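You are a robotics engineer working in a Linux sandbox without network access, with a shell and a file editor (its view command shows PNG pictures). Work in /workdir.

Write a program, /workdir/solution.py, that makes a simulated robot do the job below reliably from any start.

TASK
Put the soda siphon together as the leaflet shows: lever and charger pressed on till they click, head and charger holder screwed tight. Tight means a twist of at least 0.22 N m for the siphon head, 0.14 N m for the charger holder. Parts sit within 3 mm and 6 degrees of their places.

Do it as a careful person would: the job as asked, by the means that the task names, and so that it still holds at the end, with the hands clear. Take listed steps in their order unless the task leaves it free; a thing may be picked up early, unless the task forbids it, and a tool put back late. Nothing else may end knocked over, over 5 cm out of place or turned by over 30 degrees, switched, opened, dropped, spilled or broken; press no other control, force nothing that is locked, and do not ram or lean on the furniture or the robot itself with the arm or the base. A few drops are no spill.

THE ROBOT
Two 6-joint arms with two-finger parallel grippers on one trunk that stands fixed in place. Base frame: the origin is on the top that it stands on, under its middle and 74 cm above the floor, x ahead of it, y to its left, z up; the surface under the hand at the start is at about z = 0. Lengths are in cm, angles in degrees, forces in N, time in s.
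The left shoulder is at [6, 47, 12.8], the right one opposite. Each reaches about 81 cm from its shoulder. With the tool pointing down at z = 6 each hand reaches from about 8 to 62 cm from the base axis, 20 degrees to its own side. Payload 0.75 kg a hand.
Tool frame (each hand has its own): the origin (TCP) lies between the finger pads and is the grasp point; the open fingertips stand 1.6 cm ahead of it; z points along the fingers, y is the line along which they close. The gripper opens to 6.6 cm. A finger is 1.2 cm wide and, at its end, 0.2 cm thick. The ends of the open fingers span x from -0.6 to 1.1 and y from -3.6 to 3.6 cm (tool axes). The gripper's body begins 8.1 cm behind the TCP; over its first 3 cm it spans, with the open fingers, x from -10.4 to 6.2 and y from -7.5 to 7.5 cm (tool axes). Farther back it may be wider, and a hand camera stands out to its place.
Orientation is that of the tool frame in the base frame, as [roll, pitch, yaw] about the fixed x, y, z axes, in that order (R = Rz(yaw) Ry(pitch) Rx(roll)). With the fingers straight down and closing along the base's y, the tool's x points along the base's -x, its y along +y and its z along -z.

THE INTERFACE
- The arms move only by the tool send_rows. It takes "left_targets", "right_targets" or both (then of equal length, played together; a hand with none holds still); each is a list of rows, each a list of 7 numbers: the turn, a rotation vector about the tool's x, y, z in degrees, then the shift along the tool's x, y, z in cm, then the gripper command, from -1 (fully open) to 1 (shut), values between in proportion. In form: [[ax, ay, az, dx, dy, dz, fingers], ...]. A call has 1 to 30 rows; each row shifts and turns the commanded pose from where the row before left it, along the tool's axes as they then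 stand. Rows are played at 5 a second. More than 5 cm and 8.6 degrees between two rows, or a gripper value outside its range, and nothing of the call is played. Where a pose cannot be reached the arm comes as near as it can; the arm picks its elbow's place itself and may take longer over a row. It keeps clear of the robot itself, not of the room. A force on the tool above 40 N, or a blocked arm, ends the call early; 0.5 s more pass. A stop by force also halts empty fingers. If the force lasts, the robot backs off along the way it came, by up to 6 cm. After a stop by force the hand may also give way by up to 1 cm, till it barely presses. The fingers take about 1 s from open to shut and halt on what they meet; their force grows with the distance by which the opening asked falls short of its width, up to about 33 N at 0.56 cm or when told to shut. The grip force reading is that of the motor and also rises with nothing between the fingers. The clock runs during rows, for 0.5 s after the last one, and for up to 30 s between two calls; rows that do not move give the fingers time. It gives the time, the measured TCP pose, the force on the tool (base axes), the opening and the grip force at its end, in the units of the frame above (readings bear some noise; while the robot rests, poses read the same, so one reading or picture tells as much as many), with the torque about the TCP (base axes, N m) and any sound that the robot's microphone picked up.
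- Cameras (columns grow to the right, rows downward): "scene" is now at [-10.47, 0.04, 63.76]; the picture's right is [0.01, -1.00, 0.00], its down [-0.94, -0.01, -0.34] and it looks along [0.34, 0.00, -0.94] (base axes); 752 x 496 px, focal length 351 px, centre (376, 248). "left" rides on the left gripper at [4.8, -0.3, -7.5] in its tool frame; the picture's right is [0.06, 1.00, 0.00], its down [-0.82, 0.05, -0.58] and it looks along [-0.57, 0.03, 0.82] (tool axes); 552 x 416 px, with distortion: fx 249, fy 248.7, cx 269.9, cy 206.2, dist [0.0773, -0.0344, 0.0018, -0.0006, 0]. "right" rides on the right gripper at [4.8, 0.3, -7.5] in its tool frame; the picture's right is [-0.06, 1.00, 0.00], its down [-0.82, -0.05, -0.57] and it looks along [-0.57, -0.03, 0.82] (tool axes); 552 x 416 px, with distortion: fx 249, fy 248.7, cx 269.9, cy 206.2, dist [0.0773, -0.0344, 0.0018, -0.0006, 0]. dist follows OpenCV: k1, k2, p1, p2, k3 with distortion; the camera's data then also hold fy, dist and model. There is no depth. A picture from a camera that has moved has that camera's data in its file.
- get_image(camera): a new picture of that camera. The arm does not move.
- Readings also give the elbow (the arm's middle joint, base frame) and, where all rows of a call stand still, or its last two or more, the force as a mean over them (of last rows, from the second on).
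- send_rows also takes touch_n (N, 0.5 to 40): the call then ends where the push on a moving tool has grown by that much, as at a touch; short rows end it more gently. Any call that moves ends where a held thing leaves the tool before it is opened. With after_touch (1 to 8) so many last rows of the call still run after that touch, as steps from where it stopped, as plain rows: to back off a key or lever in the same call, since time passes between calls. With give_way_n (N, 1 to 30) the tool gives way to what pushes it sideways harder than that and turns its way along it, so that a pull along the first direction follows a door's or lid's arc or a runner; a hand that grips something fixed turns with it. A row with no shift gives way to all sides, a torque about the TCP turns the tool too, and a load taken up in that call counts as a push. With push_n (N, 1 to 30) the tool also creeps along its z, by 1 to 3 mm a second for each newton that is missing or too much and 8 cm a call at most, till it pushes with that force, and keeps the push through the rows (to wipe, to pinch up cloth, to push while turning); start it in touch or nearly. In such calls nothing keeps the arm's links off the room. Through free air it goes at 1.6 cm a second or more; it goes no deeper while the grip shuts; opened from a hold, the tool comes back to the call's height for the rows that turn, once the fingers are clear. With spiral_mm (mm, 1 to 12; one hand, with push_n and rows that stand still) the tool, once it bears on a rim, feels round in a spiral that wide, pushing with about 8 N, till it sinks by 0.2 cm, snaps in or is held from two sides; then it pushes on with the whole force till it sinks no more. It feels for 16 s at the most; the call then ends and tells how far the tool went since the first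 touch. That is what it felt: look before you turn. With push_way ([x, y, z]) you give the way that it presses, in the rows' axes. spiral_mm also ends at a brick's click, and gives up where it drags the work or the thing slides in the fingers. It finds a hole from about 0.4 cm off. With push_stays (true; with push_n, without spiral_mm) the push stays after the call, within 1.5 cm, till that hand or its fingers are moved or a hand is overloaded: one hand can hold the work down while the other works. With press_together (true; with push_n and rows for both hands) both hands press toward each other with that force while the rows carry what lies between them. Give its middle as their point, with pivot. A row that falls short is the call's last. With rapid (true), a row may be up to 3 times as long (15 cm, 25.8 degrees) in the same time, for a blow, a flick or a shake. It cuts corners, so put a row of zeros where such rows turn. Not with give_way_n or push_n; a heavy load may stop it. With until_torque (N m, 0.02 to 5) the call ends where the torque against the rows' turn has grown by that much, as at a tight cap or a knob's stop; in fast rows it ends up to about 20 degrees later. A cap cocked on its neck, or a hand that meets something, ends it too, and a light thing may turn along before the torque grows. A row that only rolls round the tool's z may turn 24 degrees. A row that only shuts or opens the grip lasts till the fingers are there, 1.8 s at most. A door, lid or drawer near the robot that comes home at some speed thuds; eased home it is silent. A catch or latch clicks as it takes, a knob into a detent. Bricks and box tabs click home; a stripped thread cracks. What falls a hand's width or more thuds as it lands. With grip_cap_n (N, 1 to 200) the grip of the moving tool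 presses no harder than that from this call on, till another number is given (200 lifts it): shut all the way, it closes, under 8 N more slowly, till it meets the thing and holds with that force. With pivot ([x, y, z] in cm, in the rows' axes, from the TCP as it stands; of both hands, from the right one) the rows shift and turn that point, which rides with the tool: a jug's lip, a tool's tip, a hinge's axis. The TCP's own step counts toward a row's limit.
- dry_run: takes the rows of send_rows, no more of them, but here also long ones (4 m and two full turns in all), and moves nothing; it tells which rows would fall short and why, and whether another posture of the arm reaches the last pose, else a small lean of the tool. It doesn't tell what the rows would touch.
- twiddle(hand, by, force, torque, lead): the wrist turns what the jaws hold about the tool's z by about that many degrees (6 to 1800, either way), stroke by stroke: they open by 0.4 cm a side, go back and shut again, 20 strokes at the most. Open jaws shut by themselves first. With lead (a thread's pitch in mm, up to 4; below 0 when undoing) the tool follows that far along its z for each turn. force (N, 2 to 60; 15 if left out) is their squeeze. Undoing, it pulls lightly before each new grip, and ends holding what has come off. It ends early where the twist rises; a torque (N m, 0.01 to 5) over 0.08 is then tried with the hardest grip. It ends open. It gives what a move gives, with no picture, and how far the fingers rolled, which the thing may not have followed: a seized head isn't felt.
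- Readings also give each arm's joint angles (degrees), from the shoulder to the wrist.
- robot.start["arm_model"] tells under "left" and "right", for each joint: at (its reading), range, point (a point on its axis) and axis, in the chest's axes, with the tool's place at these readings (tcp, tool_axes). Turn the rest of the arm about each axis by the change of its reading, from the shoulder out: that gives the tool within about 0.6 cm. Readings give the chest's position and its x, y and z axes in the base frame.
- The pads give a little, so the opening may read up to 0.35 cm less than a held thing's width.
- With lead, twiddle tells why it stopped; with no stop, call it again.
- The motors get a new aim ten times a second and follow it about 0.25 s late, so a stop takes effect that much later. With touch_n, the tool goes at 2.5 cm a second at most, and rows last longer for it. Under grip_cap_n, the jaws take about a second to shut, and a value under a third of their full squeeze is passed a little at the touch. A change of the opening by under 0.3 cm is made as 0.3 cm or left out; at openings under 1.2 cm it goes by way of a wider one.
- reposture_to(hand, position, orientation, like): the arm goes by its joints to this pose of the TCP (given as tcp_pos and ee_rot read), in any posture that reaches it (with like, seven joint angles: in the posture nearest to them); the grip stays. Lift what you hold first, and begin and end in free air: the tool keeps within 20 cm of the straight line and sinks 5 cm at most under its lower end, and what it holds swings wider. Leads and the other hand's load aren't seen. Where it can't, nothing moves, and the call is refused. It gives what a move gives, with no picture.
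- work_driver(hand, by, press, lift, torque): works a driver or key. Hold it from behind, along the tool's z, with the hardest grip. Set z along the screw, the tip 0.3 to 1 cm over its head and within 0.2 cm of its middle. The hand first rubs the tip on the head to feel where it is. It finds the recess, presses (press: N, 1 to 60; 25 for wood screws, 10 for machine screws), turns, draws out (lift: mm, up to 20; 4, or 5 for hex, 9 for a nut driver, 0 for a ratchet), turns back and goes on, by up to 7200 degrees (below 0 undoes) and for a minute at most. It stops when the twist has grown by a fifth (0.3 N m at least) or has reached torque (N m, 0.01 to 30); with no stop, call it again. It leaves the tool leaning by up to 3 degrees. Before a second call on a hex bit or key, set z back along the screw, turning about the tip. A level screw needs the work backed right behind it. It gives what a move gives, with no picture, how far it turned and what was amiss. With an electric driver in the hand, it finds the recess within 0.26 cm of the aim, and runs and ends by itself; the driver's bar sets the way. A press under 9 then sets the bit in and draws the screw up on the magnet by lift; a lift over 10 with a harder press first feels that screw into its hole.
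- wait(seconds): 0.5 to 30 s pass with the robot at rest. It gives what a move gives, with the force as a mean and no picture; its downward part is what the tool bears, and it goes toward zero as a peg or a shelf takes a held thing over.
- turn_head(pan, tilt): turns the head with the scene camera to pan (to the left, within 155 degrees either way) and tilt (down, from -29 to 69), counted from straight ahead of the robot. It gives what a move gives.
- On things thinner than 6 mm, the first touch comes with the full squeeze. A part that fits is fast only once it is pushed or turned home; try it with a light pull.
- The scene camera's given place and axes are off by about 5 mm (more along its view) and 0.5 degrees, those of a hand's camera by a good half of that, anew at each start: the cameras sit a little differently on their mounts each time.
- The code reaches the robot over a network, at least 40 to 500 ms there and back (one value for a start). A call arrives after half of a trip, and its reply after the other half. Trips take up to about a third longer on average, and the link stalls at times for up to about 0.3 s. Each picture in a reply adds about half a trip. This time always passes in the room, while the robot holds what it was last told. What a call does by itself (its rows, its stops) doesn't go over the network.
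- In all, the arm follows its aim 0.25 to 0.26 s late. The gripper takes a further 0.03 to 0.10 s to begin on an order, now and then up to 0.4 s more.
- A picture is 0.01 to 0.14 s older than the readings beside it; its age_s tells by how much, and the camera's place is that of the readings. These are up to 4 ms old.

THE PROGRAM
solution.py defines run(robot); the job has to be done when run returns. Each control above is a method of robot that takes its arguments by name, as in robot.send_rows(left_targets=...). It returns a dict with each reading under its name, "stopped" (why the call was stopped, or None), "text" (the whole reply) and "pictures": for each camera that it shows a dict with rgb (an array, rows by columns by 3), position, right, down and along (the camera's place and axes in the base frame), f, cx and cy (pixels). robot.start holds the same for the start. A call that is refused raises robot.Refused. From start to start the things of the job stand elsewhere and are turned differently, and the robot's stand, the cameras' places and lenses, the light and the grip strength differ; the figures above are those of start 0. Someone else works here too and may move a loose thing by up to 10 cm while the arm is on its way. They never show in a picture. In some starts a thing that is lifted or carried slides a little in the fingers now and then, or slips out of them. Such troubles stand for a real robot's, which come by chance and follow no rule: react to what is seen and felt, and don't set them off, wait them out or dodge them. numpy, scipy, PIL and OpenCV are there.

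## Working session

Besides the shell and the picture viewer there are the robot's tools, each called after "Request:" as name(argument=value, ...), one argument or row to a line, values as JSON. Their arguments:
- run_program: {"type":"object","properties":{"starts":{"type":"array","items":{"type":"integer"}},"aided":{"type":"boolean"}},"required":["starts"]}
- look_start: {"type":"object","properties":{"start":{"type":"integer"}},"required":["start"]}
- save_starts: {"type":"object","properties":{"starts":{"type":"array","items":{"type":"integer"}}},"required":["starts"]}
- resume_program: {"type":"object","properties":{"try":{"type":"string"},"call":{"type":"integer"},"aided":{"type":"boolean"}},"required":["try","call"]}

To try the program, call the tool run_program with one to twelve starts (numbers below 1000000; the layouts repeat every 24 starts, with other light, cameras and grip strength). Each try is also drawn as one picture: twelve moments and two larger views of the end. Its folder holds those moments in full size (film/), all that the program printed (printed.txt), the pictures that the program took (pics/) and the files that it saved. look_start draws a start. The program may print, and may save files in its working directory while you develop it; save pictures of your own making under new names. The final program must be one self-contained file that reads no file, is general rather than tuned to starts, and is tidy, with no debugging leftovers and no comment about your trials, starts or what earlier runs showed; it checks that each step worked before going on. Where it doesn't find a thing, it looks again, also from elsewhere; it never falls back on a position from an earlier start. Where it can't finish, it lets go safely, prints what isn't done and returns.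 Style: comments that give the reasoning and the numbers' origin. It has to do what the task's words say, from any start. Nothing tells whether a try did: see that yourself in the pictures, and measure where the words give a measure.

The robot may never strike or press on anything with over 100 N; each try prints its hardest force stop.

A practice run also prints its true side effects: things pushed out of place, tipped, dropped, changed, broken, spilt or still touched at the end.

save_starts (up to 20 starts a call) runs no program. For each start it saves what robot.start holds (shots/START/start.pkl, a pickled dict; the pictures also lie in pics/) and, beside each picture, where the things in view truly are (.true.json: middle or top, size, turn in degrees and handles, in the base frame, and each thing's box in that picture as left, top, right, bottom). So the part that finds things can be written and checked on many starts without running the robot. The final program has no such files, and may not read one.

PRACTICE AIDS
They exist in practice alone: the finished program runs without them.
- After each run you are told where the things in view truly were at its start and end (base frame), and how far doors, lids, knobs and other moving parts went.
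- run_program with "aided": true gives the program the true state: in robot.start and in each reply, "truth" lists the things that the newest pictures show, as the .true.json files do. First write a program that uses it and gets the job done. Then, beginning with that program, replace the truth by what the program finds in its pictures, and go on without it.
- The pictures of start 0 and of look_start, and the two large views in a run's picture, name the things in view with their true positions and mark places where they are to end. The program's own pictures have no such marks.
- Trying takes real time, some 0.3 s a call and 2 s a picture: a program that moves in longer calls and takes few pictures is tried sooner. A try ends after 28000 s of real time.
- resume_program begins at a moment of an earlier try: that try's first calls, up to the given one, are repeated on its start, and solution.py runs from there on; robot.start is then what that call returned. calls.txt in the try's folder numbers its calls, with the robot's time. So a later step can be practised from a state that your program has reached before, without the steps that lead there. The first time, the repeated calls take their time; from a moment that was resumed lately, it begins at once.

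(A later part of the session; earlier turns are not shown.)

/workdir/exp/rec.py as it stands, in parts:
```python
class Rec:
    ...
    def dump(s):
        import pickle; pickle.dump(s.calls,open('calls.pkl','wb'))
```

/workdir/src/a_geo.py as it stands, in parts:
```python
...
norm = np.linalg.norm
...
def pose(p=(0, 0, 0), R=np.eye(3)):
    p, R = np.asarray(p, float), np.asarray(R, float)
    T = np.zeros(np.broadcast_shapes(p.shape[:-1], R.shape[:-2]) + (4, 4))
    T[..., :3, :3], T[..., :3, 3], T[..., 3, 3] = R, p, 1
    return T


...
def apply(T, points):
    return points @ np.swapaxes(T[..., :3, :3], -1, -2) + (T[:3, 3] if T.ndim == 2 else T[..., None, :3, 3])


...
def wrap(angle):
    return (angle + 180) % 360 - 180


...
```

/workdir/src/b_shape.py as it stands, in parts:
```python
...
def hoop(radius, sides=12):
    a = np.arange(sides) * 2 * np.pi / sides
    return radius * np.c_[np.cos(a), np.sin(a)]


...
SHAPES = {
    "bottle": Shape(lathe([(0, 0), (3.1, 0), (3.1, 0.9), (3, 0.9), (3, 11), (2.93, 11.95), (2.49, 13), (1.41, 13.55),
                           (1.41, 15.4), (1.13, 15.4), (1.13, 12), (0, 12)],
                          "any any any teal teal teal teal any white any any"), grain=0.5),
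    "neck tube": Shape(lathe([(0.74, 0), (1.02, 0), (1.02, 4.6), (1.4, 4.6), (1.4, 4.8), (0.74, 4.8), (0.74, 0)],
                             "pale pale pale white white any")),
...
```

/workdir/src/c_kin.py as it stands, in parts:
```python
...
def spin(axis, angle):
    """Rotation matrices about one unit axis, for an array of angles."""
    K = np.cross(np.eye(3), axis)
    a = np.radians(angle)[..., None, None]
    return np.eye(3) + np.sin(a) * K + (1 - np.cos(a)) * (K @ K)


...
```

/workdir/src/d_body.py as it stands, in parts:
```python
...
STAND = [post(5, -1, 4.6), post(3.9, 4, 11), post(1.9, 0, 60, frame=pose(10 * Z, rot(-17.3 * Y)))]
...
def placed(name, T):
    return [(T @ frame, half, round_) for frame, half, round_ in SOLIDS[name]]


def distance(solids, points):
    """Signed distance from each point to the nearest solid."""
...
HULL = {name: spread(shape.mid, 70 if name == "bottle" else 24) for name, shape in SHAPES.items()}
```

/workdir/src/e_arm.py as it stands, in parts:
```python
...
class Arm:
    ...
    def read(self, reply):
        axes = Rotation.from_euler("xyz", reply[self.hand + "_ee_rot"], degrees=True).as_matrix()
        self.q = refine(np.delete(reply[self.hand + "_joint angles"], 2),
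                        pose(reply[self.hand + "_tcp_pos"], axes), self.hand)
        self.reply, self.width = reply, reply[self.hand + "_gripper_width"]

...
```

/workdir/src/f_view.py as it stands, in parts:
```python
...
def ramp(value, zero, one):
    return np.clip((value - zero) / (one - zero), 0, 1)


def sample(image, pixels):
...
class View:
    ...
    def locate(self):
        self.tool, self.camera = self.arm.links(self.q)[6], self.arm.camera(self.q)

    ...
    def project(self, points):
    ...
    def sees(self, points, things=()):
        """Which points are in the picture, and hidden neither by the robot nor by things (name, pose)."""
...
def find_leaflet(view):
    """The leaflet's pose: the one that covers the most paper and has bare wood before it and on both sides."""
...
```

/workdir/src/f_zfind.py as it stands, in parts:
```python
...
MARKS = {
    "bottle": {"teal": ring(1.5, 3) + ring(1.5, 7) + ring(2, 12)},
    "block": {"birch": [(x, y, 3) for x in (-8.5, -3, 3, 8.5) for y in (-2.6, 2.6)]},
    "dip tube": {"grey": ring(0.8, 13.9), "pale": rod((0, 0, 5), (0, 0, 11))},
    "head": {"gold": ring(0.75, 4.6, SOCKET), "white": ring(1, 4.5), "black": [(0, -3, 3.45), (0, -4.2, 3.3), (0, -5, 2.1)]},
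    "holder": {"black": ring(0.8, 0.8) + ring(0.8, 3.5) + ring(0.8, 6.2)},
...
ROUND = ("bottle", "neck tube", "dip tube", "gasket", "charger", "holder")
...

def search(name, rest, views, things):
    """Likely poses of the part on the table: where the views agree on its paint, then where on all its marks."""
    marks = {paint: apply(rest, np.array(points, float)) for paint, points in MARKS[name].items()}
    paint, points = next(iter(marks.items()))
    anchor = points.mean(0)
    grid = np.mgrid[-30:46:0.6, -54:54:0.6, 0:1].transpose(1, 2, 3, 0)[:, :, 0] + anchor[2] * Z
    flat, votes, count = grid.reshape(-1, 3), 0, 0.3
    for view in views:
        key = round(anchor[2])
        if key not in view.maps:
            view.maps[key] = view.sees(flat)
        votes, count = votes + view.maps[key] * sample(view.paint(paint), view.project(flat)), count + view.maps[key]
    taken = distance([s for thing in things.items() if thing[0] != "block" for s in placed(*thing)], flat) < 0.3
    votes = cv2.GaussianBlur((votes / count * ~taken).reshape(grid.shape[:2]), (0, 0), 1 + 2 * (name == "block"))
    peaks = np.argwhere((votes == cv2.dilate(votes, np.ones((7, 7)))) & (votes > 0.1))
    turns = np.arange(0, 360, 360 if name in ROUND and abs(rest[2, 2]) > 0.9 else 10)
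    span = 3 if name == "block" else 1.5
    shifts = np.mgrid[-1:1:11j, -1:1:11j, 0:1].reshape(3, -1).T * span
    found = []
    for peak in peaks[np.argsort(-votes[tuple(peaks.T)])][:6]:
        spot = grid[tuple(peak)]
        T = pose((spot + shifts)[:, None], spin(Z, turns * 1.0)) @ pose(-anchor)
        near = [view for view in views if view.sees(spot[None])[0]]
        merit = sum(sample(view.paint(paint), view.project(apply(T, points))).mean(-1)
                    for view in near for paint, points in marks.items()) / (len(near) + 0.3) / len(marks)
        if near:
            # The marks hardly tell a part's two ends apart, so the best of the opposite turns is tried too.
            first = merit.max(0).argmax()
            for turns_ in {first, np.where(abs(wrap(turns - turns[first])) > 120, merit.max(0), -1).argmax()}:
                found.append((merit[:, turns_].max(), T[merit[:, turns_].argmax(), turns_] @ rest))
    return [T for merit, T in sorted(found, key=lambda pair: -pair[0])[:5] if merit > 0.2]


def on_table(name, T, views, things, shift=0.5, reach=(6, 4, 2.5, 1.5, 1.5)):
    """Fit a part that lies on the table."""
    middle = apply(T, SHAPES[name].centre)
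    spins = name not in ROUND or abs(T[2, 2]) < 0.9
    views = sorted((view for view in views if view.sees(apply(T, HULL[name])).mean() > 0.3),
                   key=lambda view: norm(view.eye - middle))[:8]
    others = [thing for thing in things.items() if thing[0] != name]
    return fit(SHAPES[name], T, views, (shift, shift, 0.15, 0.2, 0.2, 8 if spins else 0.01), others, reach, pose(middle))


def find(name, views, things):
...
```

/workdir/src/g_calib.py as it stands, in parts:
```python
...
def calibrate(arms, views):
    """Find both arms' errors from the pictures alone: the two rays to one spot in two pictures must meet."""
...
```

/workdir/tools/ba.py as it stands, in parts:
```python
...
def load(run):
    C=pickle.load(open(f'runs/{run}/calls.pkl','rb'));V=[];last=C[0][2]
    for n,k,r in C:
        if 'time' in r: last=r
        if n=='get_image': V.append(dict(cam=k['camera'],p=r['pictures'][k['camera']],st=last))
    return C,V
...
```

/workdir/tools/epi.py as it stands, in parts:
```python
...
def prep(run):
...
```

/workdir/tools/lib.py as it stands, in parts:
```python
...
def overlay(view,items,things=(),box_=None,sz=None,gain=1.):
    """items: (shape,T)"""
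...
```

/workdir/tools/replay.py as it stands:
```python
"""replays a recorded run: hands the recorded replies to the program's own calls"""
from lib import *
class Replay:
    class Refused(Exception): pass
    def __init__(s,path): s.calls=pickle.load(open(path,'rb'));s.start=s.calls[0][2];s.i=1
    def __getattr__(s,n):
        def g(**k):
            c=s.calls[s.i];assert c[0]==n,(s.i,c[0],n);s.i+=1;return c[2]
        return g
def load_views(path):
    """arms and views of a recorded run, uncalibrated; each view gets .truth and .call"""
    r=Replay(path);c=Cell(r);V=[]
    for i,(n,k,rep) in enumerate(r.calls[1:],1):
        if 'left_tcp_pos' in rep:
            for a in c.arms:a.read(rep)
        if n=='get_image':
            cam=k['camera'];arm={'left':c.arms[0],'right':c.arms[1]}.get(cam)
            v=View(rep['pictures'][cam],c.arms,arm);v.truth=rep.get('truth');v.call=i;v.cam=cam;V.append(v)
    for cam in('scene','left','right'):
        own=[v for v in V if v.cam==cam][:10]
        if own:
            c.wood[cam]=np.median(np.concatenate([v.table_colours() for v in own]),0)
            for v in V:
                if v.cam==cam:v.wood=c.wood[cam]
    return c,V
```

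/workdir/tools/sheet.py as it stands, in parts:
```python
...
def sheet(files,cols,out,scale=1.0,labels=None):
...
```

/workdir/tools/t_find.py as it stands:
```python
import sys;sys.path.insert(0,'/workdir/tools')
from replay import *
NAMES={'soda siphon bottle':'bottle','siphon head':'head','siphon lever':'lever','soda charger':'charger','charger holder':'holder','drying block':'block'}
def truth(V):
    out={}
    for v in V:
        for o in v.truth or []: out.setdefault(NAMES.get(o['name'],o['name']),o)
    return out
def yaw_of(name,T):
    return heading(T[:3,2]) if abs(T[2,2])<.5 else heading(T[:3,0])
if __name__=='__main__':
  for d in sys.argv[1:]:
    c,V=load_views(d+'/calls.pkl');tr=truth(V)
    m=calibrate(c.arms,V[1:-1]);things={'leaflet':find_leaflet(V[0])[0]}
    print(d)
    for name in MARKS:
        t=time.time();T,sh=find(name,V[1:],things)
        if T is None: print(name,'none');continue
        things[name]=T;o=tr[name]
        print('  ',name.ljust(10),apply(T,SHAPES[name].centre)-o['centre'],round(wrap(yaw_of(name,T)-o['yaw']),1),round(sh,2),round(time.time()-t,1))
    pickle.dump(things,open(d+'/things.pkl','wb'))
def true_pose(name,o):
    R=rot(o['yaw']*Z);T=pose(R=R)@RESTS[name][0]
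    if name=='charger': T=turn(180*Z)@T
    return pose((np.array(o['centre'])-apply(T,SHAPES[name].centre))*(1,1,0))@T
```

Request:
run_program(
  starts=[0,1,2,3,4,5,6,7,8,9,15,18],
  aided=true,
)

```text
start 0: the program ran to its end; ended at 114 s after 54 calls; force stops 0; side effects: none; picture: runs/012_start0/film.png
truly, at the start (base frame, cm): soda siphon bottle middle [13.5, -25.1, 7.7], turned -128.0 degrees; neck tube middle [-3.1, 17.4, 2.4], turned 15.0 degrees; dip tube middle [13.0, 26.0, 8.2], turned -90.0 degrees; gasket middle [11.2, 7.7, 0.4], turned 19.0 degrees; siphon head middle [10.7, -7.2, 2.8], turned 72.0 degrees; siphon lever middle [-9.0, -7.1, 0.9], turned 155.0 degrees; soda charger middle [21.5, 22.4, 0.9], turned -135.0 degrees; charger holder middle [20.2, 6.7, 1.4], turned -153.0 degrees; leaflet middle [38.7, -4.9, 13.3], turned -88.0 degrees; drying block middle [13.0, 26.0, 1.5], turned -90.0 degrees; leaflet middle [60.1, 1.0, 13.3], turned 90.0 degrees
truly, at the end (base frame, cm): soda siphon bottle middle [13.5, -25.1, 7.7], turned -128.0 degrees; neck tube middle [-3.1, 17.4, 2.4], turned 15.0 degrees; dip tube middle [13.0, 26.0, 8.2], turned -90.0 degrees; gasket middle [11.2, 7.7, 0.4], turned 19.0 degrees; siphon head middle [10.7, -7.2, 2.8], turned 72.0 degrees; siphon lever middle [-9.0, -7.1, 0.9], turned 155.0 degrees; soda charger middle [21.5, 22.4, 0.9], turned -135.0 degrees; charger holder middle [20.2, 6.7, 1.4], turned -153.0 degrees; drying block middle [13.0, 26.0, 1.5], turned -90.0 degrees
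2724

start 1: the program ran to its end; ended at 121 s after 54 calls; force stops 0; side effects: none; picture: runs/012_start1/film.png
truly, at the start (base frame, cm): soda siphon bottle middle [20.0, 7.6, 7.7], turned 100.0 degrees; neck tube middle [0.9, 10.4, 2.4], turned 170.0 degrees; dip tube middle [20.8, 33.2, 8.2], turned -115.0 degrees; gasket middle [2.4, 24.6, 0.4], turned -137.0 degrees; siphon head middle [17.6, -8.5, 2.8], turned 12.0 degrees; siphon lever middle [12.0, -24.3, 0.9], turned -79.0 degrees; soda charger middle [22.1, 20.0, 0.9], turned -176.0 degrees; charger holder middle [3.8, -13.0, 1.4], turned -66.0 degrees; drying block middle [20.8, 33.2, 1.5], turned -115.0 degrees
truly, at the end (base frame, cm): soda siphon bottle middle [20.0, 7.6, 7.7], turned 100.0 degrees; neck tube middle [0.9, 10.4, 2.4], turned 170.0 degrees; dip tube middle [20.8, 33.2, 8.2], turned -115.0 degrees; gasket middle [2.4, 24.6, 0.4], turned -137.0 degrees; siphon head middle [17.6, -8.5, 2.8], turned 12.0 degrees; siphon lever middle [12.0, -24.3, 0.9], turned -79.0 degrees; soda charger middle [22.1, 20.0, 0.9], turned -176.0 degrees; charger holder middle [3.8, -13.0, 1.4], turned -66.0 degrees; drying block middle [20.8, 33.2, 1.5], turned -115.0 degrees
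3078

start 2: the program ran to its end; ended at 126 s after 54 calls; force stops 0; side effects: none; picture: runs/012_start2/film.png
truly, at the start (base frame, cm): soda siphon bottle middle [14.2, 0.7, 7.7], turned 154.0 degrees; neck tube middle [1.2, 12.9, 2.4], turned 155.0 degrees; dip tube middle [9.7, 25.9, 8.2], turned -79.0 degrees; gasket middle [-1.5, 30.6, 0.4], turned 103.0 degrees; siphon head middle [22.6, 11.6, 2.8], turned 158.0 degrees; siphon lever middle [24.2, -11.6, 0.9], turned -140.0 degrees; soda charger middle [26.6, 37.7, 0.9], turned -140.0 degrees; charger holder middle [-0.3, -29.5, 1.4], turned -170.0 degrees; drying block middle [9.7, 25.9, 1.5], turned -79.0 degrees
truly, at the end (base frame, cm): soda siphon bottle middle [14.2, 0.7, 7.7], turned 154.0 degrees; neck tube middle [1.2, 12.9, 2.4], turned 155.0 degrees; dip tube middle [9.7, 25.9, 8.2], turned -79.0 degrees; gasket middle [-1.5, 30.6, 0.4], turned 103.0 degrees; siphon head middle [22.6, 11.6, 2.8], turned 158.0 degrees; siphon lever middle [24.2, -11.6, 0.9], turned -140.0 degrees; soda charger middle [26.6, 37.7, 0.9], turned -140.0 degrees; charger holder middle [-0.3, -29.5, 1.4], turned -170.0 degrees; drying block middle [9.7, 25.9, 1.5], turned -79.0 degrees
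3178

start 3: the program ran to its end; ended at 122 s after 54 calls; force stops 0; side effects: none; picture: runs/012_start3/film.png
truly, at the start (base frame, cm): soda siphon bottle middle [32.3, 24.8, 7.7], turned -67.0 degrees; neck tube middle [0.7, 23.1, 2.4], turned -118.0 degrees; dip tube middle [18.6, 24.6, 8.2], turned -108.0 degrees; gasket middle [3.1, -7.2, 0.4], turned -175.0 degrees; siphon head middle [24.2, -15.8, 2.8], turned -14.0 degrees; siphon lever middle [17.5, -28.5, 0.9], turned 33.0 degrees; soda charger middle [12.5, 7.4, 0.9], turned 38.0 degrees; charger holder middle [19.3, -5.6, 1.4], turned 156.0 degrees; drying block middle [18.6, 24.6, 1.5], turned -108.0 degrees
truly, at the end (base frame, cm): soda siphon bottle middle [32.3, 24.8, 7.7], turned -67.0 degrees; neck tube middle [0.7, 23.1, 2.4], turned -118.0 degrees; dip tube middle [18.6, 24.6, 8.2], turned -108.0 degrees; gasket middle [3.1, -7.2, 0.4], turned -175.0 degrees; siphon head middle [24.2, -15.8, 2.8], turned -14.0 degrees; siphon lever middle [17.5, -28.5, 0.9], turned 33.0 degrees; soda charger middle [12.5, 7.4, 0.9], turned 38.0 degrees; charger holder middle [19.3, -5.6, 1.4], turned 156.0 degrees; drying block middle [18.6, 24.6, 1.5], turned -108.0 degrees
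3742

start 4: the program ran to its end; ended at 114 s after 54 calls; force stops 0; side effects: none; picture: runs/012_start4/film.png
truly, at the start (base frame, cm): soda siphon bottle middle [17.8, -23.0, 7.7], turned 63.0 degrees; neck tube middle [10.5, 8.1, 2.4], turned -38.0 degrees; dip tube middle [26.3, 18.1, 8.2], turned -93.0 degrees; gasket middle [24.4, 38.0, 0.4], turned -59.0 degrees; siphon head middle [20.2, -1.8, 2.8], turned 168.0 degrees; siphon lever middle [7.2, -4.7, 0.9], turned -178.0 degrees; soda charger middle [11.0, 26.7, 0.9], turned -77.0 degrees; charger holder middle [1.1, -28.3, 1.4], turned 49.0 degrees; leaflet middle [42.2, 0.8, 13.3], turned -88.0 degrees; drying block middle [26.3, 18.1, 1.5], turned -93.0 degrees; leaflet middle [65.1, -4.0, 13.3], turned 90.0 degrees
truly, at the end (base frame, cm): soda siphon bottle middle [17.8, -23.0, 7.7], turned 63.0 degrees; neck tube middle [10.5, 8.1, 2.4], turned -38.0 degrees; dip tube middle [26.3, 18.1, 8.2], turned -93.0 degrees; gasket middle [24.4, 38.0, 0.4], turned -59.0 degrees; siphon head middle [20.2, -1.8, 2.8], turned 168.0 degrees; siphon lever middle [7.2, -4.7, 0.9], turned -178.0 degrees; soda charger middle [11.0, 26.7, 0.9], turned -77.0 degrees; charger holder middle [1.1, -28.3, 1.4], turned 49.0 degrees; drying block middle [26.3, 18.1, 1.5], turned -93.0 degrees
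2866

start 5: the program ran to its end; ended at 125 s after 54 calls; force stops 0; side effects: none; picture: runs/012_start5/film.png
truly, at the start (base frame, cm): soda siphon bottle middle [16.9, 3.2, 7.7], turned -120.0 degrees; neck tube middle [3.2, 24.8, 2.4], turned 27.0 degrees; dip tube middle [14.2, 25.0, 8.2], turned -98.0 degrees; gasket middle [3.6, 19.0, 0.4], turned -81.0 degrees; siphon head middle [12.6, -17.3, 2.8], turned -172.0 degrees; siphon lever middle [4.9, -31.0, 0.9], turned 4.0 degrees; soda charger middle [8.3, -7.4, 0.9], turned 52.0 degrees; charger holder middle [-2.5, -22.6, 1.4], turned 94.0 degrees; leaflet middle [38.1, -4.0, 13.3], turned -87.0 degrees; drying block middle [14.2, 25.0, 1.5], turned -98.0 degrees; leaflet middle [60.1, 1.0, 13.3], turned 90.0 degrees
truly, at the end (base frame, cm): soda siphon bottle middle [16.9, 3.2, 7.7], turned -120.0 degrees; neck tube middle [3.2, 24.8, 2.4], turned 27.0 degrees; dip tube middle [14.2, 25.0, 8.2], turned -98.0 degrees; gasket middle [3.6, 19.0, 0.4], turned -81.0 degrees; siphon head middle [12.6, -17.3, 2.8], turned -172.0 degrees; siphon lever middle [4.9, -31.0, 0.9], turned 4.0 degrees; soda charger middle [8.3, -7.4, 0.9], turned 52.0 degrees; charger holder middle [-2.5, -22.6, 1.4], turned 94.0 degrees; drying block middle [14.2, 25.0, 1.5], turned -98.0 degrees
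3286

start 6: the program ran to its end; ended at 119 s after 54 calls; force stops 0; side effects: none; picture: runs/012_start6/film.png
truly, at the start (base frame, cm): soda siphon bottle middle [14.2, 2.8, 7.7], turned -68.0 degrees; neck tube middle [7.6, 34.8, 2.4], turned -106.0 degrees; dip tube middle [10.8, 18.7, 8.2], turned -85.0 degrees; gasket middle [20.0, 9.9, 0.4], turned 6.0 degrees; siphon head middle [-0.6, -11.8, 2.8], turned -74.0 degrees; siphon lever middle [16.7, -35.2, 0.9], turned -177.0 degrees; soda charger middle [7.4, -6.7, 0.9], turned -98.0 degrees; charger holder middle [14.9, -20.3, 1.4], turned 65.0 degrees; leaflet middle [40.8, 4.7, 13.3], turned -92.0 degrees; drying block middle [10.8, 18.7, 1.5], turned -85.0 degrees; leaflet middle [65.1, 6.0, 13.3], turned 90.0 degrees
truly, at the end (base frame, cm): soda siphon bottle middle [14.2, 2.8, 7.7], turned -68.0 degrees; neck tube middle [7.6, 34.8, 2.4], turned -106.0 degrees; dip tube middle [10.8, 18.7, 8.2], turned -85.0 degrees; gasket middle [20.0, 9.9, 0.4], turned 6.0 degrees; siphon head middle [-0.6, -11.8, 2.8], turned -74.0 degrees; siphon lever middle [16.7, -35.2, 0.9], turned -177.0 degrees; soda charger middle [7.4, -6.7, 0.9], turned -98.0 degrees; charger holder middle [14.9, -20.3, 1.4], turned 65.0 degrees; drying block middle [10.8, 18.7, 1.5], turned -85.0 degrees
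4160

start 7: the program ran to its end; ended at 117 s after 54 calls; force stops 0; side effects: none; picture: runs/012_start7/film.png
truly, at the start (base frame, cm): soda siphon bottle middle [6.5, -9.8, 7.7], turned -105.0 degrees; neck tube middle [-2.3, 22.1, 2.4], turned 69.0 degrees; dip tube middle [16.8, 21.1, 8.2], turned -89.0 degrees; gasket middle [-0.9, 13.0, 0.4], turned -94.0 degrees; siphon head middle [21.2, -6.5, 2.8], turned 132.0 degrees; siphon lever middle [23.4, 4.9, 0.9], turned 56.0 degrees; soda charger middle [15.9, 35.5, 0.9], turned -65.0 degrees; charger holder middle [6.9, -27.8, 1.4], turned 161.0 degrees; drying block middle [16.8, 21.1, 1.5], turned -89.0 degrees
truly, at the end (base frame, cm): soda siphon bottle middle [6.5, -9.8, 7.7], turned -105.0 degrees; neck tube middle [-2.3, 22.1, 2.4], turned 69.0 degrees; dip tube middle [16.8, 21.1, 8.2], turned -89.0 degrees; gasket middle [-0.9, 13.0, 0.4], turned -94.0 degrees; siphon head middle [21.2, -6.5, 2.8], turned 132.0 degrees; siphon lever middle [23.4, 4.9, 0.9], turned 56.0 degrees; soda charger middle [15.9, 35.5, 0.9], turned -65.0 degrees; charger holder middle [6.9, -27.8, 1.4], turned 161.0 degrees; drying block middle [16.8, 21.1, 1.5], turned -89.0 degrees
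2696

start 8: the program ran to its end; ended at 112 s after 54 calls; force stops 0; side effects: none; picture: runs/012_start8/film.png
truly, at the start (base frame, cm): soda siphon bottle middle [12.3, -9.7, 7.7], turned -101.0 degrees; neck tube middle [0.4, 25.1, 2.4], turned 13.0 degrees; dip tube middle [18.0, 21.0, 8.2], turned -90.0 degrees; gasket middle [18.8, 6.1, 0.4], turned -75.0 degrees; siphon head middle [30.0, -28.2, 2.8], turned -15.0 degrees; siphon lever middle [22.7, -3.0, 0.9], turned 136.0 degrees; soda charger middle [11.1, 27.9, 0.9], turned -62.0 degrees; charger holder middle [7.0, -27.4, 1.4], turned -112.0 degrees; leaflet middle [42.8, 4.8, 13.3], turned -94.0 degrees; drying block middle [18.0, 21.0, 1.5], turned -90.0 degrees; leaflet middle [65.1, -4.0, 13.3], turned 90.0 degrees
truly, at the end (base frame, cm): soda siphon bottle middle [12.3, -9.7, 7.7], turned -101.0 degrees; neck tube middle [0.4, 25.1, 2.4], turned 13.0 degrees; dip tube middle [18.0, 21.0, 8.2], turned -90.0 degrees; gasket middle [18.8, 6.1, 0.4], turned -75.0 degrees; siphon head middle [30.0, -28.2, 2.8], turned -15.0 degrees; siphon lever middle [22.7, -3.0, 0.9], turned 136.0 degrees; soda charger middle [11.1, 27.9, 0.9], turned -62.0 degrees; charger holder middle [7.0, -27.4, 1.4], turned -112.0 degrees; drying block middle [18.0, 21.0, 1.5], turned -90.0 degrees
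3816

start 9: the program ran to its end; ended at 109 s after 54 calls; force stops 0; side effects: none; picture: runs/012_start9/film.png
truly, at the start (base frame, cm): soda siphon bottle middle [19.2, 24.2, 7.7], turned 2.0 degrees; neck tube middle [-13.3, -20.4, 2.4], turned 72.0 degrees; dip tube middle [-0.2, -21.1, 8.2], turned 88.0 degrees; gasket middle [8.4, -22.1, 0.4], turned -16.0 degrees; siphon head middle [8.3, 23.3, 2.8], turned 58.0 degrees; siphon lever middle [-2.6, 31.2, 0.9], turned -48.0 degrees; soda charger middle [1.7, 11.4, 0.9], turned 127.0 degrees; charger holder middle [11.4, -0.5, 1.4], turned 75.0 degrees
truly, at the end (base frame, cm): soda siphon bottle middle [19.2, 24.2, 7.7], turned 2.0 degrees; neck tube middle [-13.3, -20.4, 2.4], turned 72.0 degrees; dip tube middle [-0.2, -21.1, 8.2], turned 88.0 degrees; gasket middle [8.4, -22.1, 0.4], turned -16.0 degrees; siphon head middle [8.3, 23.3, 2.8], turned 58.0 degrees; siphon lever middle [-2.6, 31.2, 0.9], turned -48.0 degrees; soda charger middle [1.7, 11.4, 0.9], turned 127.0 degrees; charger holder middle [11.4, -0.5, 1.4], turned 75.0 degrees
4842

start 15: the program ran to its end; ended at 134 s after 54 calls; force stops 0; side effects: none; picture: runs/012_start15/film.png
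truly, at the start (base frame, cm): soda siphon bottle middle [1.0, 10.7, 7.7], turned -118.0 degrees; neck tube middle [21.3, -7.0, 2.4], turned -40.0 degrees; dip tube middle [1.2, -20.3, 8.2], turned 88.0 degrees; gasket middle [9.2, 11.2, 0.4], turned -92.0 degrees; siphon head middle [14.2, 29.0, 2.8], turned -172.0 degrees; siphon lever middle [15.3, 11.5, 0.9], turned -150.0 degrees; soda charger middle [7.0, -11.9, 0.9], turned -73.0 degrees; charger holder middle [2.6, 32.4, 1.4], turned 122.0 degrees
truly, at the end (base frame, cm): soda siphon bottle middle [1.0, 10.7, 7.7], turned -118.0 degrees; neck tube middle [21.3, -7.0, 2.4], turned -40.0 degrees; dip tube middle [1.2, -20.3, 8.2], turned 88.0 degrees; gasket middle [9.2, 11.2, 0.4], turned -92.0 degrees; siphon head middle [14.2, 29.0, 2.8], turned -172.0 degrees; siphon lever middle [15.3, 11.5, 0.9], turned -150.0 degrees; soda charger middle [7.0, -11.9, 0.9], turned -73.0 degrees; charger holder middle [2.6, 32.4, 1.4], turned 122.0 degrees; drying block middle [1.2, -20.3, 1.5], turned 88.0 degrees
4820

start 18: the program ran to its end; ended at 114 s after 54 calls; force stops 0; side effects: none; picture: runs/012_start18/film.png
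truly, at the start (base frame, cm): soda siphon bottle middle [14.8, 28.3, 7.7], turned -180.0 degrees; neck tube middle [12.2, 1.2, 2.4], turned -33.0 degrees; dip tube middle [0.7, 17.8, 8.2], turned -63.0 degrees; gasket middle [-5.0, -11.8, 0.4], turned -75.0 degrees; siphon head middle [1.0, -23.5, 2.8], turned 51.0 degrees; soda charger middle [9.9, -9.7, 0.9], turned 138.0 degrees; charger holder middle [-15.7, -16.7, 1.4], turned 158.0 degrees; drying block middle [0.7, 17.8, 1.5], turned -63.0 degrees
truly, at the end (base frame, cm): soda siphon bottle middle [14.8, 28.3, 7.7], turned -180.0 degrees; neck tube middle [12.2, 1.2, 2.4], turned -33.0 degrees; dip tube middle [0.7, 17.8, 8.2], turned -63.0 degrees; gasket middle [-5.0, -11.8, 0.4], turned -75.0 degrees; siphon head middle [1.0, -23.5, 2.8], turned 51.0 degrees; soda charger middle [9.9, -9.7, 0.9], turned 138.0 degrees; charger holder middle [-15.7, -16.7, 1.4], turned 158.0 degrees; leaflet middle [27.5, -8.8, 13.3], turned -90.0 degrees
2220
```

```bash
cd /workdir; python3 - <<'E'
s=open('src/f_zfind.py').read()
a=s.index("def search(");b=s.index("def on_table")
s=s[:a]+'''def search(name, rest, views, things):
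    """Likely poses of the part on the table: where the views agree on its paint, then where on all its marks."""
    marks = {paint: apply(rest, np.array(points, float)) for paint, points in MARKS[name].items()}
    paint, points = next(iter(marks.items()))
    anchor = points.mean(0)
    grid = GRID + anchor[2] * Z
    taken = distance(STAND + [s for thing in things.items() if thing[0] != "block" for s in placed(*thing)], grid) < 0.6
    votes = agreement(views, paint, anchor[2]) * ~taken
    size = 3 if name in ("block", "bottle") else 1
    votes = cv2.GaussianBlur(votes, (0, 0), size) - cv2.GaussianBlur(votes, (0, 0), 5 * size)
    votes *= ramp(cv2.GaussianBlur(agreement(views, "wood", 0), (0, 0), 9), 0.05, 0.3) * ~taken
    peaks = np.argwhere((votes == cv2.dilate(votes, np.ones((7, 7)))) & (votes > 0.06))
    turns = np.arange(0, 360, 360 if name in ROUND and abs(rest[2, 2]) > 0.9 else 10)
    shifts = np.mgrid[-1:1:11j, -1:1:11j, 0:1].reshape(3, -1).T * (3 if name == "block" else 1.5)
    found = []
    for peak in peaks[np.argsort(-votes[tuple(peaks.T)])][:6]:
        spot = grid[tuple(peak)]
        T = pose((spot + shifts)[:, None], spin(Z, turns * 1.0)) @ pose(-anchor)
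        near = [view for view in views if view.sees(spot[None])[0]]
        merit = sum(sample(view.paint(paint), view.project(apply(T, points))).mean(-1)
                    for view in near for paint, points in marks.items()) / (len(near) + 0.3) / len(marks)
        if near:
            # The marks hardly tell a part's two ends apart, so the best of the opposite turns is tried too.
            first = merit.max(0).argmax()
            for k in {first, np.where(abs(wrap(turns - turns[first])) > 120, merit.max(0), -1).argmax()}:
                found.append((merit[:, k].max(), T[merit[:, k].argmax(), k] @ rest))
    return [T for merit, T in sorted(found, key=lambda pair: -pair[0])[:5] if merit > 0.2]


'''+s[b:]
s=s.replace('''def search(''','''GRID = np.mgrid[-30:46:0.6, -54:54:0.6, 0:1].transpose(1, 2, 3, 0)[:, :, 0]


def agreement(views, paint, height):
    """A map of the table: the mean amount of this paint at this height, over the views that see the spot."""
    points, total, count = GRID.reshape(-1, 3) + height * Z, 0, 0.3
    for view in views:
        if round(height) not in view.maps:
            view.maps[round(height)] = view.sees(points)
        seen = view.maps[round(height)]
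        total, count = total + seen * sample(view.paint(paint), view.project(points)), count + seen
    return (total / count).reshape(GRID.shape[:2])


def search(''')
open('src/f_zfind.py','w').write(s)
s=open('tools/t_find.py').read()
a=s.index("if __name__");b=s.index("def true_pose")
s=s[:a]+s[b:]+'''def prep(d,fresh=False):
    c,V=load_views(d+'/calls.pkl');tr=truth(V);V=V[:26]
    if fresh or not os.path.exists(d+'/err.pkl'):
        calibrate(c.arms,V[1:-1]);pickle.dump([a.errors for a in c.arms],open(d+'/err.pkl','wb'))
    for a,e in zip(c.arms,pickle.load(open(d+'/err.pkl','rb'))):a.errors=e
    for v in V[1:-1]:v.locate()
    c.things={'leaflet':find_leaflet(V[0])[0]}
    return c,V,tr
def one(d):
    c,V,tr=prep(d);things=c.things;out=d[-7:];t=time.time()
    for name in MARKS:
        T,sh=find(name,V[1:],things)
        if T is None: out+=f' {name} NONE';continue
        things[name]=T;o=tr[name];e=apply(T,SHAPES[name].centre)-o['centre'];y=wrap(yaw_of(name,T)-o['yaw']+180*(name=='charger'))
        if name=='block': y=wrap(2*y)/2
        if name in('bottle','dip tube','neck tube','gasket'): y=0
        out+=f' |{name[:4]} {sh:.2f} '+(f'z{e[2]:+.1f}' if norm(e)<1.2 and abs(y)<5 else f'BAD {e.round(1)} {y:.0f}')
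    pickle.dump(things,open(d+'/things.pkl','wb'))
    return out+f' {time.time()-t:.0f}s'
if __name__=='__main__':
    from multiprocessing import Pool
    for o in Pool(2).imap(one,sys.argv[1:]):print(o)
'''
open('tools/t_find.py','w').write(s)
E
export OMP_NUM_THREADS=1 OPENBLAS_NUM_THREADS=1; python3 tools/t_find.py runs/012_start*
```

```text
_start0 |bott 0.49 z-0.0 |bloc 0.95 z-0.1 |dip  0.69 z-0.1 |head 0.75 z-0.1 |hold 0.44 BAD [-24.5  35.4  -0.1] 152 |char 0.67 z-0.1 |leve 0.42 BAD [ 1.3 49.1 -0.1] -62 |neck 0.81 z+0.0 |gask 0.93 z+0.0 10s
_start1 |bott 0.52 z+0.1 |bloc 0.95 z+0.0 |dip  0.59 z+0.0 |head 0.80 z-0.0 |hold 0.54 BAD [-11.3  55.5  -0.1] 65 |char 0.93 z+0.0 |leve 0.32 BAD [-8.5 10.4  0.1] 102 |neck 0.79 z+0.1 |gask 0.91 z+0.0 9s
start15 |bott 0.20 z+0.1 |bloc 0.65 z+0.2 |dip  0.40 z+0.2 |head 0.63 z-0.5 |hold 0.47 BAD [-10.9 -74.7  -0.1] -121 |char 0.60 z+0.4 |leve 0.40 BAD [-13.4  21.2  -0.2] 4 |neck 0.58 z+0.1 |gask 0.66 z-0.3 9s
start18 |bott 0.57 z+0.0 |bloc 0.87 z-0.0 |dip  0.75 z-0.0 |head 0.88 z+0.0 |hold 0.49 BAD [ 7.6 59.  -0.2] -157 |char 0.87 z+0.1 |leve 0.20 BAD [ 13.2 -38.3  -0.1] 56 |neck 0.38 BAD [  6.5 -26.7  -1.4] 0 |gask 0.83 z+0.0 11s
_start2 |bott 0.34 z+0.0 |bloc 0.94 z+0.0 |dip  0.57 z+0.0 |head 0.80 z+0.1 |hold 0.84 BAD [ 0.4  0.  -0.1] -180 |char 0.77 z+0.1 |leve 0.48 BAD [-24.7 -18.5   0.2] 58 |neck 0.65 z+0.0 |gask 0.75 z-0.1 10s
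_start3 |bott 0.52 z-0.3 |bloc 0.94 z-0.3 |dip  0.69 z-0.3 |head 0.79 z-0.1 |hold 0.18 BAD [-13.8  42.    0.3] -154 |char 0.83 z-0.2 |leve 0.40 BAD [ 1.3 22.6 -0.2] -149 |neck 0.10 BAD [-14.1  12.1  -0.9] 0 |gask 0.85 z-0.1 11s
_start4 |bott 0.43 z+0.2 |bloc 0.95 z+0.1 |dip  0.62 z+0.1 |head 0.84 z+0.0 |hold 0.83 z+0.1 |char 0.85 z+0.2 |leve 0.10 BAD [-3.5 42.3 -0.1] 96 |neck 0.45 BAD [ 23.3 -26.   -1.3] 0 |gask 0.87 z+0.0 10s
_start5 |bott 0.22 z-0.1 |bloc 0.93 z+0.0 |dip  0.65 z+0.0 |head 0.77 z+0.0 |hold 0.64 BAD [ -5.7 -19.3  -0.1] -95 |char 0.83 z-0.0 |leve 0.35 BAD [-6.8  8.3  0. ] 4 |neck 0.73 z+0.1 |gask 0.80 z+0.1 9s
_start6 |bott 0.16 z-0.1 |bloc 0.93 z+0.1 |dip  0.73 z+0.1 |head 0.74 z-0.0 |hold 0.73 BAD [-19.   62.8  -0.1] -66 |char 0.58 z+0.1 |leve 0.18 BAD [-8.9 -2.3 -0.2] -93 |neck 0.69 z+0.2 |gask 0.90 z+0.1 9s
_start7 |bott 0.23 z-0.2 |bloc 0.90 z+0.1 |dip  0.75 z+0.1 |head 0.84 z+0.1 |hold 0.27 BAD [ 1.6 66.  -0.4] -159 |char 0.57 z+0.1 |leve 0.36 BAD [-16.1 -33.3  -0. ] 17 |neck 0.40 BAD [ 35.2 -15.3  -1.2] 0 |gask 0.90 z+0.0 12s
_start8 |bott 0.44 z+0.1 |bloc 0.94 z+0.1 |dip  0.71 z+0.1 |head 0.86 z-0.0 |hold 0.57 BAD [-12.4 -14.8  -0.2] 111 |char 0.69 z+0.0 |leve 0.42 BAD [-15.3 -25.1  -0. ] -159 |neck 0.40 BAD [ 33.8 -23.3  -1.2] 0 |gask 0.92 z+0.2 11s
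_start9 |bott 0.51 z+0.0 |bloc 0.81 z-0.2 |dip  0.55 z-0.1 |head 0.67 z-0.1 |hold 0.60 BAD [-16.4 -41.9  -0.1] -75 |char 0.88 z-0.1 |leve 0.32 BAD [ 14.5 -32.3  -0. ] -148 |neck 0.21 BAD [-8.3  7.5 -1.1] 0 |gask 0.79 z-0.2 10s
```

```bash
cd /workdir; cat > /tmp/t.py <<'E'
import sys;sys.path.insert(0,'/workdir/tools')
from t_find import *
ims=[]
for d in('runs/012_start1','runs/012_start3','runs/012_start18'):
    c,V,tr=prep(d)
    for p,h in(('black',1.2),('white',4.8),('wood',0)):
        m=agreement(V[1:],p,h);im=cv2.cvtColor((m*255).astype(np.uint8),cv2.COLOR_GRAY2BGR)
        t=distance(STAND+placed('leaflet',c.things['leaflet']),GRID+h*Z)<.6;im[t,0]=160
        ims.append(im[::-1,::-1].copy())
sheet(ims,3,'view/s.png',3)
E
python3 /tmp/t.py
```

```text
(no output)
```

View /workdir/view/s.png

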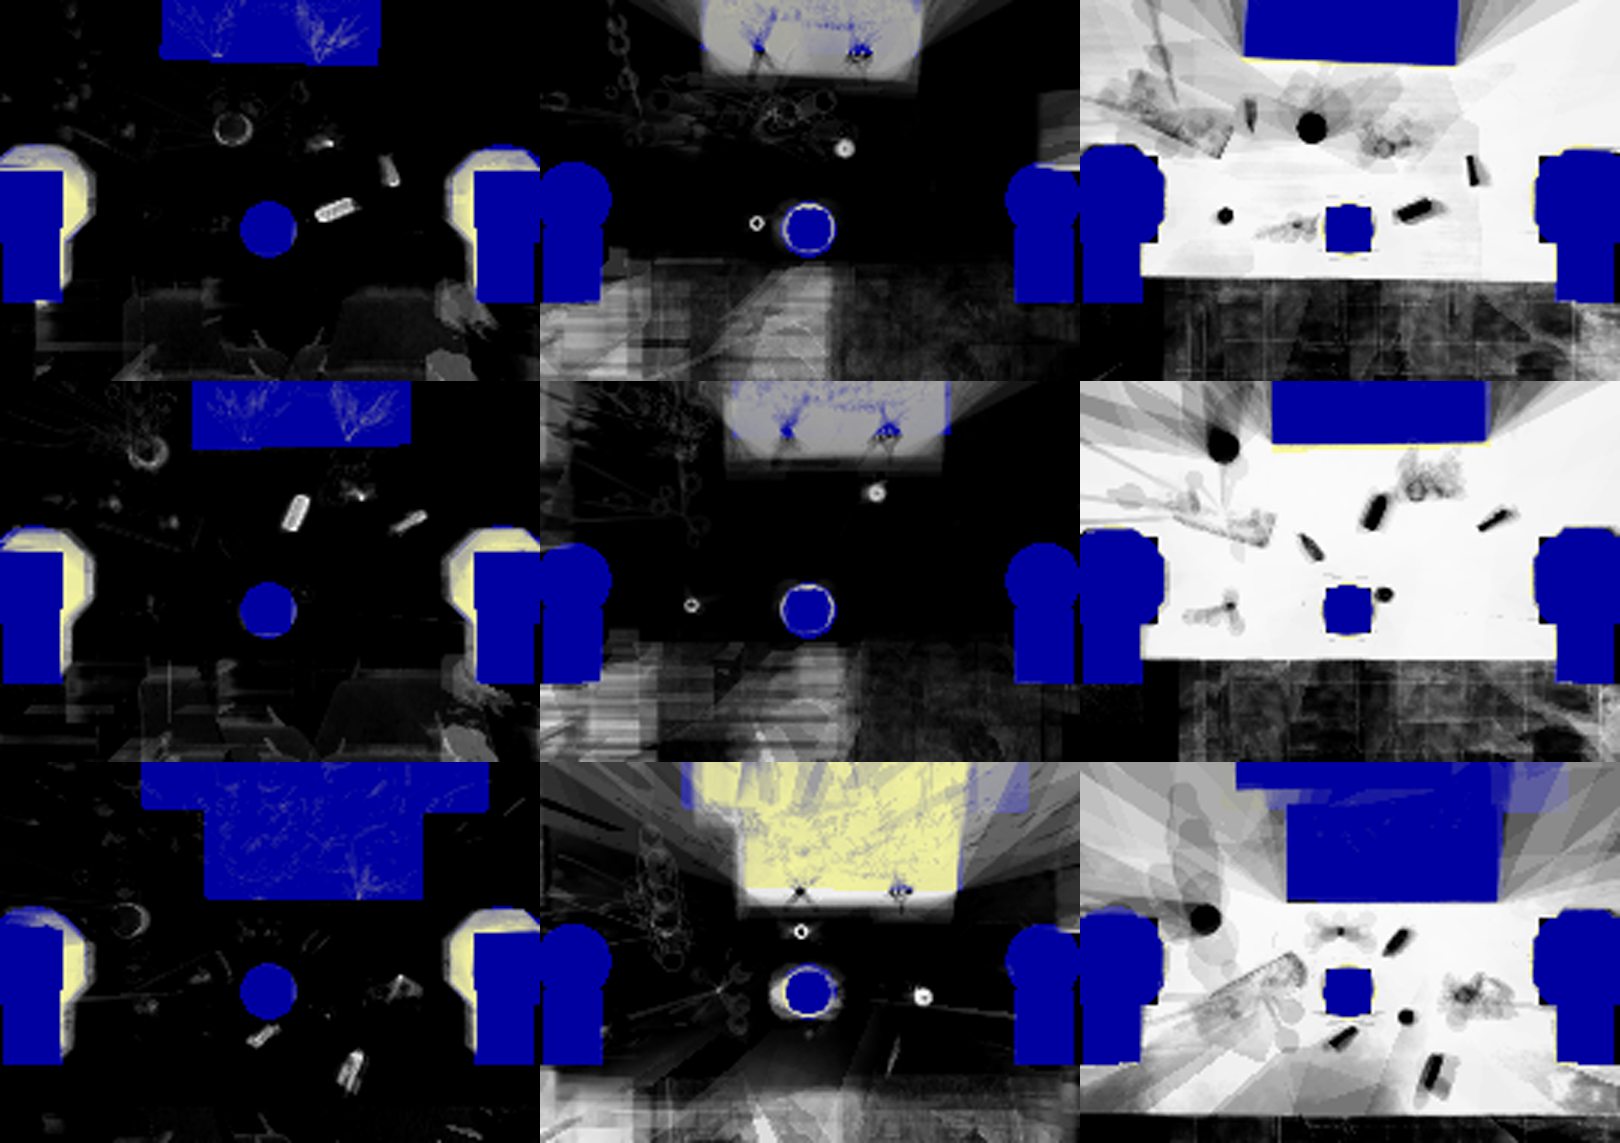

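```bash
cd /workdir; python3 - <<'E'
s=open('src/f_zfind.py').read()
a=s.index("def search(");b=s.index("def on_table")
s=s[:a]+'''def search(name, rest, views, things):
    """Likely poses of the part on the table: where the views agree on its paint, then where on all its marks."""
    marks = [(paint, apply(rest, np.array(points, float)), 1 / len(MARKS[name])) for paint, points in MARKS[name].items()]
    paint, anchor = marks[0][0], marks[0][1].mean(0)
    around = np.c_[hoop(1.3, 12).clip(-1, 1) * (np.ptp(apply(rest, HULL[name]), axis=0)[:2] / 2 + 1), [anchor[2]] * 12]
    marks.append((paint, around, -1))
    grid = GRID + anchor[2] * Z
    taken = distance(STAND + [s for thing in things.items() if thing[0] not in (name, "block") for s in placed(*thing)], grid)
    votes, size = agreement(views, paint, anchor[2]), 3 if name in ("block", "bottle") else 1
    votes = cv2.GaussianBlur(votes, (0, 0), size) - cv2.GaussianBlur(votes, (0, 0), 4 * size)
    votes *= ramp(cv2.GaussianBlur(agreement(views, "wood", 0), (0, 0), 9), 0.15, 0.4) * (taken > 0.9)
    peaks = np.argwhere((votes == cv2.dilate(votes, np.ones((7, 7)))) & (votes > 0.05))
    turns = np.arange(0, 360, 360 if name in ROUND and abs(rest[2, 2]) > 0.9 else 10)
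    shifts = np.mgrid[-1:1:11j, -1:1:11j, 0:1].reshape(3, -1).T * (3 if name == "block" else 1.5)
    found = []
    for peak in peaks[np.argsort(-votes[tuple(peaks.T)])][:10]:
        spot = grid[tuple(peak)]
        T = pose((spot + shifts)[:, None], spin(Z, turns * 1.0)) @ pose(-anchor)
        near = [view for view in views if view.sees(spot[None])[0]]
        merit = sum(weight * sample(view.paint(paint), view.project(apply(T, points))).mean(-1)
                    for view in near for paint, points, weight in marks) / (len(near) + 0.3)
        if near:
            # The marks hardly tell a part's two ends apart, so the best of the opposite turns is tried too.
            first = merit.max(0).argmax()
            for k in {first, np.where(abs(wrap(turns - turns[first])) > 120, merit.max(0), -1).argmax()}:
                found.append((merit[:, k].max(), T[merit[:, k].argmax(), k] @ rest))
    return [T for merit, T in sorted(found, key=lambda pair: -pair[0])[:5] if merit > 0.2]


'''+s[b:]
open('src/f_zfind.py','w').write(s)
E
export OMP_NUM_THREADS=1 OPENBLAS_NUM_THREADS=1; python3 tools/t_find.py runs/012_start*
```

```text
_start0 |bott 0.51 z-0.0 |bloc 0.95 z-0.1 |dip  0.69 z-0.1 |head 0.75 z-0.1 |hold 0.80 BAD [ 0.3  0.1 -0.1] -179 |char 0.67 z-0.1 |leve 0.70 z-0.1 |neck 0.81 z+0.0 |gask 0.93 z+0.0 10s
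_start1 |bott 0.52 z+0.1 |bloc 0.95 z+0.0 |dip  0.59 z+0.0 |head 0.80 z-0.0 |hold 0.88 BAD [ 0.  -0.2  0. ] 179 |char 0.93 z+0.0 |leve 0.69 z-0.1 |neck 0.79 z+0.1 |gask 0.91 z+0.0 11s
start15 |bott 0.20 z+0.1 |bloc 0.65 z+0.2 |dip  0.40 z+0.2 |head 0.63 z-0.5 |hold 0.56 BAD [-0.7 -0.7 -0.5] -179 |char 0.60 z+0.4 |leve 0.67 z-0.4 |neck 0.58 z+0.1 |gask 0.66 z-0.3 11s
start18 |bott 0.59 z+0.0 |bloc 0.87 z-0.0 |dip  0.75 z-0.0 |head 0.88 z+0.0 |hold 0.50 BAD [  7.2 -25.6  -0.1] 22 |char 0.87 z+0.1 |leve 0.69 z-0.1 |neck 0.84 z+0.1 |gask 0.83 z+0.0 11s
_start2 |bott 0.36 z+0.1 |bloc 0.94 z+0.0 |dip  0.57 z+0.0 |head 0.80 z+0.1 |hold 0.84 BAD [ 0.4  0.  -0.1] -180 |char 0.77 z+0.1 |leve 0.67 z+0.0 |neck 0.65 z+0.0 |gask 0.75 z-0.1 12s
_start3 |bott 0.53 z-0.3 |bloc 0.94 z-0.3 |dip  0.69 z-0.3 |head 0.79 z-0.1 |hold 0.89 BAD [ 0.3  0.  -0.1] 180 |char 0.83 z-0.2 |leve 0.73 z-0.1 |neck 0.73 z-0.2 |gask 0.85 z-0.1 11s
_start4 |bott 0.43 z+0.2 |bloc 0.95 z+0.1 |dip  0.62 z+0.1 |head 0.84 z+0.0 |hold 0.86 z+0.1 |char 0.85 z+0.2 |leve 0.70 z-0.0 |neck 0.87 z+0.1 |gask 0.87 z+0.0 13s
_start5 |bott 0.22 z-0.1 |bloc 0.93 z+0.0 |dip  0.65 z+0.0 |head 0.77 z+0.0 |hold 0.90 BAD [0.1 0.3 0. ] 179 |char 0.83 z-0.0 |leve 0.77 z-0.0 |neck 0.73 z+0.1 |gask 0.80 z+0.1 11s
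_start6 |bott 0.16 z-0.1 |bloc 0.93 z+0.1 |dip  0.73 z+0.1 |head 0.74 z-0.0 |hold 0.74 BAD [-0.1 -0.   0.1] -180 |char 0.58 z+0.1 |leve 0.74 z+0.0 |neck 0.69 z+0.2 |gask 0.90 z+0.1 8s
_start7 |bott 0.24 z-0.0 |bloc 0.90 z+0.1 |dip  0.75 z+0.1 |head 0.84 z+0.1 |hold 0.89 BAD [ 0.1  0.2 -0.2] 180 |char 0.57 z+0.1 |leve 0.72 z-0.1 |neck 0.73 z+0.0 |gask 0.90 z+0.0 7s
_start8 |bott 0.50 z+0.2 |bloc 0.94 z+0.1 |dip  0.71 z+0.1 |head 0.86 z-0.0 |hold 0.80 BAD [ 0.1  0.  -0.2] 179 |char 0.69 z+0.0 |leve 0.79 z-0.0 |neck 0.79 z+0.0 |gask 0.92 z+0.2 7s
_start9 |bott 0.51 z+0.0 |bloc 0.81 z-0.2 |dip  0.55 z-0.1 |head 0.67 z-0.1 |hold 0.65 BAD [ 0.1 -0.1  0.1] -180 |char 0.88 z-0.1 |leve 0.60 z-0.0 |neck 0.67 z-0.1 |gask 0.79 z-0.2 8s
```

```bash
cd /workdir; cat > /tmp/t.py <<'E'
import sys;sys.path.insert(0,'/workdir/tools')
from t_find import *
ims=[]
for d in('runs/012_start5','runs/012_start6','runs/012_start15'):
    c,V,tr=prep(d);T=pickle.load(open(d+'/things.pkl','rb'))['bottle'];name='bottle'
    vs=sorted([v for v in V[1:] if v.sees(apply(T,HULL[name])).mean()>.3],key=lambda v:norm(v.eye-T[:3,3]))
    ims+=[overlay(v,[(SHAPES[name],T)],sz=300) for v in (vs*3)[:6]]
    print(np.round([a.errors for a in c.arms],2))
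sheet(ims,6,'view/s.png')
E
python3 /tmp/t.py
```

```text
[[ 0.69 -0.63 -0.13  0.79 -4.39  1.6  -0.09 -0.28 -0.11 -0.32  0.29  0.01  0.    0.01  0.11 -0.2  -0.64 -0.   -0.04  0.1  -0.2 ]
 [-2.28 -0.48 -0.02  4.11  1.34  1.31 -0.07 -0.26 -0.34 -0.04 -0.16  0.03  0.    0.02 -0.02  0.06 -0.06 -0.    0.04 -0.1   0.2 ]]
[[-0.97 -0.38 -0.44  2.84  1.37  5.14  0.25 -0.14 -0.45  0.09  0.01 -0.02  0.   -0.01  0.01 -0.48 -0.49 -0.    0.02  0.09  0.02]
 [ 0.39 -0.39  0.43 -0.5   0.88  1.27 -0.   -0.   -0.07  0.31 -0.15  0.01  0.    0.   -0.19 -0.24  0.11  0.   -0.02 -0.09 -0.02]]
[[-1.05  1.01 -0.49  2.39  3.05 -3.21 -0.42 -0.08  0.64 -0.17  0.01  0.03  0.   -0.08 -0.24  0.11  0.01  0.    0.01 -0.18  0.17]
 [-0.11 -0.06  0.02  0.06  0.63 -0.22  0.37 -0.23 -0.32 -0.18 -0.25  0.02  0.   -0.    0.06 -0.49 -0.07  0.   -0.01  0.18 -0.17]]
```

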